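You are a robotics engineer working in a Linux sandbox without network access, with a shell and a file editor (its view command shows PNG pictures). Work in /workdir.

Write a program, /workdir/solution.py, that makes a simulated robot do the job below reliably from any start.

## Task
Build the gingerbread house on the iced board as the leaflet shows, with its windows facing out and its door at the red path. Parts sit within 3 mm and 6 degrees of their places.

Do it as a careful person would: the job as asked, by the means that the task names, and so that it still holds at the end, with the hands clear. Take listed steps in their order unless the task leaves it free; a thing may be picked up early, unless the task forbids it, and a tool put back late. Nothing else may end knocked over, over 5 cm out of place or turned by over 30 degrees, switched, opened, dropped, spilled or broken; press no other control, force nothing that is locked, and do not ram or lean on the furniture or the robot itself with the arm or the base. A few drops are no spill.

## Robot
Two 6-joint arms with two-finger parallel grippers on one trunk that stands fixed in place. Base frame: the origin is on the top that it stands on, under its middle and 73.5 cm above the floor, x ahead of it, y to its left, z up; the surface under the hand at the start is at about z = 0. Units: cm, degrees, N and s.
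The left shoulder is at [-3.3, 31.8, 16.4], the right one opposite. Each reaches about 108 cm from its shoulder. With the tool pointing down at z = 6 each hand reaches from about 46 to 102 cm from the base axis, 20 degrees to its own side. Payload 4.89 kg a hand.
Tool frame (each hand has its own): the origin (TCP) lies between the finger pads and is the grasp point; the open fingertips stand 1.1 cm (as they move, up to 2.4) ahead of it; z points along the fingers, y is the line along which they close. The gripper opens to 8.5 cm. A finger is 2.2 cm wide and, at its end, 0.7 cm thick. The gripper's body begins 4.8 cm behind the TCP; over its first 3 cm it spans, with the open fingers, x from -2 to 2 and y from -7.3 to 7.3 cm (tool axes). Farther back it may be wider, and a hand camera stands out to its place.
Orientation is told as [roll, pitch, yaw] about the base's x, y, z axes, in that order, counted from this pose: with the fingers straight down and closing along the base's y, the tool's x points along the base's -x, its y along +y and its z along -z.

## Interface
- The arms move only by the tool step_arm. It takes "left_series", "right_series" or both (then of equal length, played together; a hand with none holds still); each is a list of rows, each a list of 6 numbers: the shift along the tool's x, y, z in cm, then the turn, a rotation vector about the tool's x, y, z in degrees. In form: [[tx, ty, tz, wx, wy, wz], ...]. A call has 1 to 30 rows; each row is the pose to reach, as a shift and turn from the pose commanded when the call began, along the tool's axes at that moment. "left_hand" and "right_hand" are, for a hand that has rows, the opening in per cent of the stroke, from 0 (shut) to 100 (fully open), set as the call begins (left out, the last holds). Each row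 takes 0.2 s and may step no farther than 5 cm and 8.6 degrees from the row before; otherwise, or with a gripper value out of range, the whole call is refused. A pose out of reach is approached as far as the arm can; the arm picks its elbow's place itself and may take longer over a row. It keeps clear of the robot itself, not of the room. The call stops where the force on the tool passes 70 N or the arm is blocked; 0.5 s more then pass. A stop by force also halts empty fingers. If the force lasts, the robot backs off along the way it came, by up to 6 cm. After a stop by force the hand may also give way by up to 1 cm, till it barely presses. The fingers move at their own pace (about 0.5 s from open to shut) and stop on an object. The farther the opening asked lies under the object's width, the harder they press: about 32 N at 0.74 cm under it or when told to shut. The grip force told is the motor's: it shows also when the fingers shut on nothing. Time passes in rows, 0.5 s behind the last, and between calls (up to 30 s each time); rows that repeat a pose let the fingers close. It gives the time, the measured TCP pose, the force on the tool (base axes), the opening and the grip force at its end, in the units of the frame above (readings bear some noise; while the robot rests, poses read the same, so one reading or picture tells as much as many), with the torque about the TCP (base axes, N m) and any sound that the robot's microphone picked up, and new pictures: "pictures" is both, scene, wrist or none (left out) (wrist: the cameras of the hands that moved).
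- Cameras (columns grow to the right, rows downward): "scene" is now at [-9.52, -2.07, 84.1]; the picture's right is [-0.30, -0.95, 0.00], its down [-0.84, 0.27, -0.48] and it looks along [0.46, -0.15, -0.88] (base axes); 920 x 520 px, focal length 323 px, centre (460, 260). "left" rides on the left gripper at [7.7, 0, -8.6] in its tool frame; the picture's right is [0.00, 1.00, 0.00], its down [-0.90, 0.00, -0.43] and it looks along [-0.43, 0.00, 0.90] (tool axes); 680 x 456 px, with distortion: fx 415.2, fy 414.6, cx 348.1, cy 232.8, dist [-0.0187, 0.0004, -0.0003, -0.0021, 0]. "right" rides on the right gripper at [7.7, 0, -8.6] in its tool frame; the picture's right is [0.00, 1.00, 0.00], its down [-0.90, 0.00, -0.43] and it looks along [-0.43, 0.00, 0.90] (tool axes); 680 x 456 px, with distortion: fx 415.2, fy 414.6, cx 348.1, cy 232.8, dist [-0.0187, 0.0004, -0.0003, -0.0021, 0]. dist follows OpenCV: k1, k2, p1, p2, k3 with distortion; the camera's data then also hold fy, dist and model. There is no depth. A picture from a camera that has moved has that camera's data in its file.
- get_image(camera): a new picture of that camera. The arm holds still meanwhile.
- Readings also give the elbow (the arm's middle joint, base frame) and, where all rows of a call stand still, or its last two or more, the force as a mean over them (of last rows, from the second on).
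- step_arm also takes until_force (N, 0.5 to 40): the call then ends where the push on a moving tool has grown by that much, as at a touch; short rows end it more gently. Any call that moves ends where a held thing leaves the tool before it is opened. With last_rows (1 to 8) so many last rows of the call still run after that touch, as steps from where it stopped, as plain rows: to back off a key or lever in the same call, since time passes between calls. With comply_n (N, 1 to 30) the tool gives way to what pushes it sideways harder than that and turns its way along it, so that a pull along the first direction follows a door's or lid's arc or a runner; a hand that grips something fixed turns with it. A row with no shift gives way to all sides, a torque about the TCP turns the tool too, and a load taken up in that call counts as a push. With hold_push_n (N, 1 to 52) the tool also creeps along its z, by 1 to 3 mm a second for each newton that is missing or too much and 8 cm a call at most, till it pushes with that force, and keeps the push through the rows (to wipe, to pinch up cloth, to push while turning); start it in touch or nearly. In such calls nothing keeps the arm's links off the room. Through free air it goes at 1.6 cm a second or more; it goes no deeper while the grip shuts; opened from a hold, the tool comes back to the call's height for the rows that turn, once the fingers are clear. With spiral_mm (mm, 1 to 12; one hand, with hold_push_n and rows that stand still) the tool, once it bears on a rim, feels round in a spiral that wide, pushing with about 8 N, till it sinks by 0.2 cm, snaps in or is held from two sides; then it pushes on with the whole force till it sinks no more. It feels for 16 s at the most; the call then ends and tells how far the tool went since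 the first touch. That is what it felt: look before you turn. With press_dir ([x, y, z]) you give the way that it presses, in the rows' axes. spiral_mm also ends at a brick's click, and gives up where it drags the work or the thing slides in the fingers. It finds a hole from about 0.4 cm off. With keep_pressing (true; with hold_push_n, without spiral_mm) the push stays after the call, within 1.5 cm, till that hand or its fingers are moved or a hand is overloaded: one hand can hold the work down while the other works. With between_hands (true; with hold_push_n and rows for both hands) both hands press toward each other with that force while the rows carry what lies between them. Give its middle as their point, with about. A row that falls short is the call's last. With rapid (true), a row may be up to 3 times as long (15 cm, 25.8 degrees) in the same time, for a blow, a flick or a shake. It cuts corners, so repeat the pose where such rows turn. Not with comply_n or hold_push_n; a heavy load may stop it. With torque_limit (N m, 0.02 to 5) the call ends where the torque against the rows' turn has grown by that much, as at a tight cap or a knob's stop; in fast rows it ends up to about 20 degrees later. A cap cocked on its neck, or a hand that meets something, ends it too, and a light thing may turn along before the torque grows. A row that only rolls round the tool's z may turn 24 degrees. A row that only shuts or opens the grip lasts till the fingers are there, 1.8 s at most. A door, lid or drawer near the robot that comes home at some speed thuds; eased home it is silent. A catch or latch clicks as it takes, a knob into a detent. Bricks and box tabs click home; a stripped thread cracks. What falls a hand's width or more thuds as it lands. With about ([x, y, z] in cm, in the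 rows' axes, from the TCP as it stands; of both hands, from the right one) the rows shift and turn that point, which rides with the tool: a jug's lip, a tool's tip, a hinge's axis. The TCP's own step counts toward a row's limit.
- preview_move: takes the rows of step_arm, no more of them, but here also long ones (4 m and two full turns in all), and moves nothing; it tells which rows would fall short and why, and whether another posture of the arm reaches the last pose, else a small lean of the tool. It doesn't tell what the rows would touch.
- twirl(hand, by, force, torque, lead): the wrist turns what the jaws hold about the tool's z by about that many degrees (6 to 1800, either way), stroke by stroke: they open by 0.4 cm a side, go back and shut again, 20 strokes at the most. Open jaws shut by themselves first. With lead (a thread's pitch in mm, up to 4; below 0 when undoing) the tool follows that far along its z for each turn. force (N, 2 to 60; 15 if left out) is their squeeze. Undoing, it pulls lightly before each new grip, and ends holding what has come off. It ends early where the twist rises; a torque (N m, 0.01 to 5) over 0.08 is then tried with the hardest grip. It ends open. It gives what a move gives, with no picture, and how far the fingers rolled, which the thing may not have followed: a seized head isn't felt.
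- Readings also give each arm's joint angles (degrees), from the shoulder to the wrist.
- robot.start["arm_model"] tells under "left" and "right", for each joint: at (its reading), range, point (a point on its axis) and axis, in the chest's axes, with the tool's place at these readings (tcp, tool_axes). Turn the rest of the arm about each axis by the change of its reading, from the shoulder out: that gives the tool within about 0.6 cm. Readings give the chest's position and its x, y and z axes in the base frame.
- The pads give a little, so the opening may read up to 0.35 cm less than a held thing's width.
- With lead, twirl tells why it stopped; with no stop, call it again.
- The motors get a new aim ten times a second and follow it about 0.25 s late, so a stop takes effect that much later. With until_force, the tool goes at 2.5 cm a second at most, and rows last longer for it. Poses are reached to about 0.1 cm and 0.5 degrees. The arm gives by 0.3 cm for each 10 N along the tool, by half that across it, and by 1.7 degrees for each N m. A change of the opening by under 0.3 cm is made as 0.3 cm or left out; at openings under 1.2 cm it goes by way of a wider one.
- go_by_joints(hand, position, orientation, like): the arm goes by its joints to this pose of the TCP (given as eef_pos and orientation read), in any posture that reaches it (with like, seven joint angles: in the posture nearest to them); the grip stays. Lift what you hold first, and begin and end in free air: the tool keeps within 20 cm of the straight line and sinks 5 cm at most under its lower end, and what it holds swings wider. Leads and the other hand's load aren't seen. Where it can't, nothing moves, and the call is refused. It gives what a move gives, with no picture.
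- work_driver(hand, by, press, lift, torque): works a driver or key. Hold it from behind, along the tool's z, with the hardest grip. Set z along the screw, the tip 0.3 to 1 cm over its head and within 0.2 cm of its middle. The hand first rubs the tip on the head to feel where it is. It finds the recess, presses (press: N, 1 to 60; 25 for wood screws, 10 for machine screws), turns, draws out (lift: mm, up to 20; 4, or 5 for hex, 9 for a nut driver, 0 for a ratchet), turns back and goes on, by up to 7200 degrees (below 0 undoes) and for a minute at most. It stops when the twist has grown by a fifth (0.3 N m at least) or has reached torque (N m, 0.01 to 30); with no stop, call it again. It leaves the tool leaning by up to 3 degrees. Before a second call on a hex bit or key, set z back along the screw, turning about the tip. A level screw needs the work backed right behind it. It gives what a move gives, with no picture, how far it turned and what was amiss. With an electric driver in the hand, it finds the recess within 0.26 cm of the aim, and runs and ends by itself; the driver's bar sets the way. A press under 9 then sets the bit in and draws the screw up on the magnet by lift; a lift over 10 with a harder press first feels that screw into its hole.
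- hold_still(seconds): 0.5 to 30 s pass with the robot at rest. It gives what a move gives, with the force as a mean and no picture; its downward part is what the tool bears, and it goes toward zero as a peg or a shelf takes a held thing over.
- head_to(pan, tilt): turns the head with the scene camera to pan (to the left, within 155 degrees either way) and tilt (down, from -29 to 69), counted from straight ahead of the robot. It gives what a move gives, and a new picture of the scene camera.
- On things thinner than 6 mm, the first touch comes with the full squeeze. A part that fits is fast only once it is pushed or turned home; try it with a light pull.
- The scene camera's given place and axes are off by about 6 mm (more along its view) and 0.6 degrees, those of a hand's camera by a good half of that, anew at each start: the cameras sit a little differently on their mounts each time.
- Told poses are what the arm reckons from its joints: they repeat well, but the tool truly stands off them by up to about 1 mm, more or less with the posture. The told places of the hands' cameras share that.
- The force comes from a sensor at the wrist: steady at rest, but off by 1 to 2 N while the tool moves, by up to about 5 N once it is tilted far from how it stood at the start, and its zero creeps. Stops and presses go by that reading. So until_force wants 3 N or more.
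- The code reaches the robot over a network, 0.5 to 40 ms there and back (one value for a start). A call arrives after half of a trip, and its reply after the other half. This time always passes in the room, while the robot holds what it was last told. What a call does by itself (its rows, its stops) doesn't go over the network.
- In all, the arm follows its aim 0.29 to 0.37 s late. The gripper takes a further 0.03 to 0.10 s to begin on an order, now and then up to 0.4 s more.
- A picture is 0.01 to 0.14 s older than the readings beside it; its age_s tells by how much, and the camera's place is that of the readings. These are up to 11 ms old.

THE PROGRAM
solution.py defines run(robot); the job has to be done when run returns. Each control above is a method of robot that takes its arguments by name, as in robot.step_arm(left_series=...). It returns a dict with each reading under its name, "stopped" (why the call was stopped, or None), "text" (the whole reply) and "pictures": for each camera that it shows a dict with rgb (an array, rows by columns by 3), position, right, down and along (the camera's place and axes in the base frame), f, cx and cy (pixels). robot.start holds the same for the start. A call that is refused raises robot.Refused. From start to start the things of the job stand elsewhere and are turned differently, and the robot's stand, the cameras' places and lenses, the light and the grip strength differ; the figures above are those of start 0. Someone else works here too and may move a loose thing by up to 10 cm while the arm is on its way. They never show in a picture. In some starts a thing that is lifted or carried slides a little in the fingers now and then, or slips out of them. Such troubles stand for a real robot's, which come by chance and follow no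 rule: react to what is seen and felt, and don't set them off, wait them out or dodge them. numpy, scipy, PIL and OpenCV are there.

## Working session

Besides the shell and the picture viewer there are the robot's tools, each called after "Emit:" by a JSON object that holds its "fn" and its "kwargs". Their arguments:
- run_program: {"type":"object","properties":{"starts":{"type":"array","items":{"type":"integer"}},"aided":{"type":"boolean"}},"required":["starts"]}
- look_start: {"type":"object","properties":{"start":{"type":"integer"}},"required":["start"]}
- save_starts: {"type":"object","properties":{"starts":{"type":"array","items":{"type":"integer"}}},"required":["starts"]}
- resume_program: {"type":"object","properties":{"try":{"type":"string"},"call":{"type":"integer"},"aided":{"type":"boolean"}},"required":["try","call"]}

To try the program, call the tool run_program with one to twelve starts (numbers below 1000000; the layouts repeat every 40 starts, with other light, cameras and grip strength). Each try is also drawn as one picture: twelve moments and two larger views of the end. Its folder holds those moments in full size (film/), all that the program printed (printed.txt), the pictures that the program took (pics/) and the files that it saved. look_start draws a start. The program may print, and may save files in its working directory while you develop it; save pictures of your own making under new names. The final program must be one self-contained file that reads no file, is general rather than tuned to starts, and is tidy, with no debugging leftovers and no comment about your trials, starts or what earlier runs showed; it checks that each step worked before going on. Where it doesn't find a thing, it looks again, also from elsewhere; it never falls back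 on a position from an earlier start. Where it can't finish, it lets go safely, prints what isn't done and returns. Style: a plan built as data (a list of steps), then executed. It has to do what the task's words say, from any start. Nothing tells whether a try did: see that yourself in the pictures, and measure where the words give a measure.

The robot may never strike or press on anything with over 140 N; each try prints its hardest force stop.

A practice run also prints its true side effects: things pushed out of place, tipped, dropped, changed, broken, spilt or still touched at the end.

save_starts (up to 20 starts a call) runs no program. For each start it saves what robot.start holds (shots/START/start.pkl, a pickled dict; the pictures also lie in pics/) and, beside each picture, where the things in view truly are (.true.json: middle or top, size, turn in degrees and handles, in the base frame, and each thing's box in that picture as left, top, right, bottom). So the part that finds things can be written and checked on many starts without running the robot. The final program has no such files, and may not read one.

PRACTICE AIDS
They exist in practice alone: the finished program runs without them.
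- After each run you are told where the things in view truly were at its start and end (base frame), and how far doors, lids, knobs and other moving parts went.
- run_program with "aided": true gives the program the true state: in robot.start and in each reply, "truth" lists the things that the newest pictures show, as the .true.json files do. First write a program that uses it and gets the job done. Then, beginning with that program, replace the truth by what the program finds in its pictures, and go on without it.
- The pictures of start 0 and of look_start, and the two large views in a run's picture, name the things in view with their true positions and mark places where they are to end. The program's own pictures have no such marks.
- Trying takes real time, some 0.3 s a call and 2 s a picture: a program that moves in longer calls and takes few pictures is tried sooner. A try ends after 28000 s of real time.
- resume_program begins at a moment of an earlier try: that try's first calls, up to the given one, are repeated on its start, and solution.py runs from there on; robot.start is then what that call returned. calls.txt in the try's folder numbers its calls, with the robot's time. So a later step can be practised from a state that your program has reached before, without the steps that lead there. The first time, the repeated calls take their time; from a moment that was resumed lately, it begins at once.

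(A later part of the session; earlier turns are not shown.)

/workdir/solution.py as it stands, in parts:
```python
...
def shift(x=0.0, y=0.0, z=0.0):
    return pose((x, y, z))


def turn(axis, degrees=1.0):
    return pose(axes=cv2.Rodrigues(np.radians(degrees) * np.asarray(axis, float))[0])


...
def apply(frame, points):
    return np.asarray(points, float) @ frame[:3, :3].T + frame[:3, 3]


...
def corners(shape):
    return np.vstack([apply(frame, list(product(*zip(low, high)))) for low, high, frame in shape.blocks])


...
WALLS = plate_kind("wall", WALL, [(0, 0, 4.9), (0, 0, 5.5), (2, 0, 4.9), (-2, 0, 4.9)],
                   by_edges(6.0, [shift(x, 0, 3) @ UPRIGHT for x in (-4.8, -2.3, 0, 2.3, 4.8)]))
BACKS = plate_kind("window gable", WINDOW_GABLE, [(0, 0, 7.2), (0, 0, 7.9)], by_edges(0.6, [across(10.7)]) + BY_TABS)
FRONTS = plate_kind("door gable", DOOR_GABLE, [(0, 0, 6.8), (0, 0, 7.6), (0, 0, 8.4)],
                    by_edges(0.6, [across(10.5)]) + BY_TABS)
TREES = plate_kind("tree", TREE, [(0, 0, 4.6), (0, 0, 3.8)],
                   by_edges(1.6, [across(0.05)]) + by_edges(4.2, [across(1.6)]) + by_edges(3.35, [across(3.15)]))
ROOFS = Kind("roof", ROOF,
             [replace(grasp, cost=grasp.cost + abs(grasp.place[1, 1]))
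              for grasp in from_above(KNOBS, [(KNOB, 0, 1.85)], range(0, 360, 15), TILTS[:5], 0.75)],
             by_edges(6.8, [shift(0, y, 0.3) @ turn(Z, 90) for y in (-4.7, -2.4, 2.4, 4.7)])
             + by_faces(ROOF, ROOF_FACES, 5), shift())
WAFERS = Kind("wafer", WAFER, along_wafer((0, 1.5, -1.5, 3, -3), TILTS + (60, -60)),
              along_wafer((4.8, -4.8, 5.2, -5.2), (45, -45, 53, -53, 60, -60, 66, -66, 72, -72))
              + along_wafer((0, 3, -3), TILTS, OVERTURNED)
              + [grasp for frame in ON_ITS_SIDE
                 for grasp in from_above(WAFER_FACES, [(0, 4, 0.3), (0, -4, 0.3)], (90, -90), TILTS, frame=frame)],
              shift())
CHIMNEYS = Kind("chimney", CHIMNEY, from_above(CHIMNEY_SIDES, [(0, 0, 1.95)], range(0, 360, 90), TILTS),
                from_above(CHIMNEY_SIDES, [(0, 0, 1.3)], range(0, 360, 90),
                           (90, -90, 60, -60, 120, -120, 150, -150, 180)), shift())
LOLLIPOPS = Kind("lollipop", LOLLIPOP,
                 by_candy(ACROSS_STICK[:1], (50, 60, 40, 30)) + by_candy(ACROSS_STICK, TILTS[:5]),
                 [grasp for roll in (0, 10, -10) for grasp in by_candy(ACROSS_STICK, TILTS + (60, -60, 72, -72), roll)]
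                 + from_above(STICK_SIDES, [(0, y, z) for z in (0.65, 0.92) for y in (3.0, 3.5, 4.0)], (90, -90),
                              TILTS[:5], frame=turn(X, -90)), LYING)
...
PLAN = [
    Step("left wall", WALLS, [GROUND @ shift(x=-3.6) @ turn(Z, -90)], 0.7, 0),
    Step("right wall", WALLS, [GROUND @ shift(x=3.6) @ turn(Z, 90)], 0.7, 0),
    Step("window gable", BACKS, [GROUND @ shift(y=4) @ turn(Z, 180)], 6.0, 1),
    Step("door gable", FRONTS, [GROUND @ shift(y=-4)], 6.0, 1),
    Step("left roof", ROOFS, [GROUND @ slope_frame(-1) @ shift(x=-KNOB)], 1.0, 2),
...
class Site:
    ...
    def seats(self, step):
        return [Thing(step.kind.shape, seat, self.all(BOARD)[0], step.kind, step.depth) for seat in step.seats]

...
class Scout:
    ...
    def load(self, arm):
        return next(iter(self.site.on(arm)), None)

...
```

```bash
cd /workdir && python - <<'EOF'
import json
d=json.load(open('shots/322/pics/000_scene.true.json'))
d=d if isinstance(d,list) else d.get('things',d)
for t in d:
    if 'board' in json.dumps(t): print(t)
import sys; sys.path.insert(0,'/workdir')
from solution import *
from scipy.optimize import least_squares
line=[l for l in open('dev/batch061.txt') if l.startswith('322')][0]
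N={'wall':WALLS,'door':FRONTS,'win':BACKS,'roof':ROOFS,'wafer':WAFERS,'chim':CHIMNEYS,'tree':TREES,'lol':LOLLIPOPS}
items=[i.split() for i in line.split(':')[1].split('|')]
def errs(p):
    P=shift(p[0],p[1])@turn(Z,p[2]); out=[]
    for st in PLAN:
        c=corners(st.kind.shape); m=apply(P@st.seats[0],(c.min(0)+c.max(0))/2)
        t=min((np.array(i[1:4],float) for i in items[1:] if N[i[0]] is st.kind),key=lambda t:np.linalg.norm(t-m))
        out.append(t-m)
    return np.array(out)
r=least_squares(lambda p:errs(p)[:-1,:2].ravel(),[35.4,-19.1,91],bounds=([35.35,-19.15,90.5],[35.45,-19.05,91.5]))
print(r.x, np.round(10*np.linalg.norm(errs(r.x),axis=1),1))
EOF
cmp solution.py final_v2.py && echo unchanged
```

```text
{'name': 'iced stone board', 'centre': [35.4, -19.1, 1.1], 'size': [25.0, 18.0, 2.1], 'yaw': 91.0, 'tilt': 0, 'foot_top_z': [0.0, 2.1], 'box': [424, 215, 542, 300]}
[ 35.40991433 -19.13345576  91.49999958] [0.3 0.4 0.6 0.7 1.1 0.8 0.7 1.1 0.6 0.8 2.4]
unchanged
```

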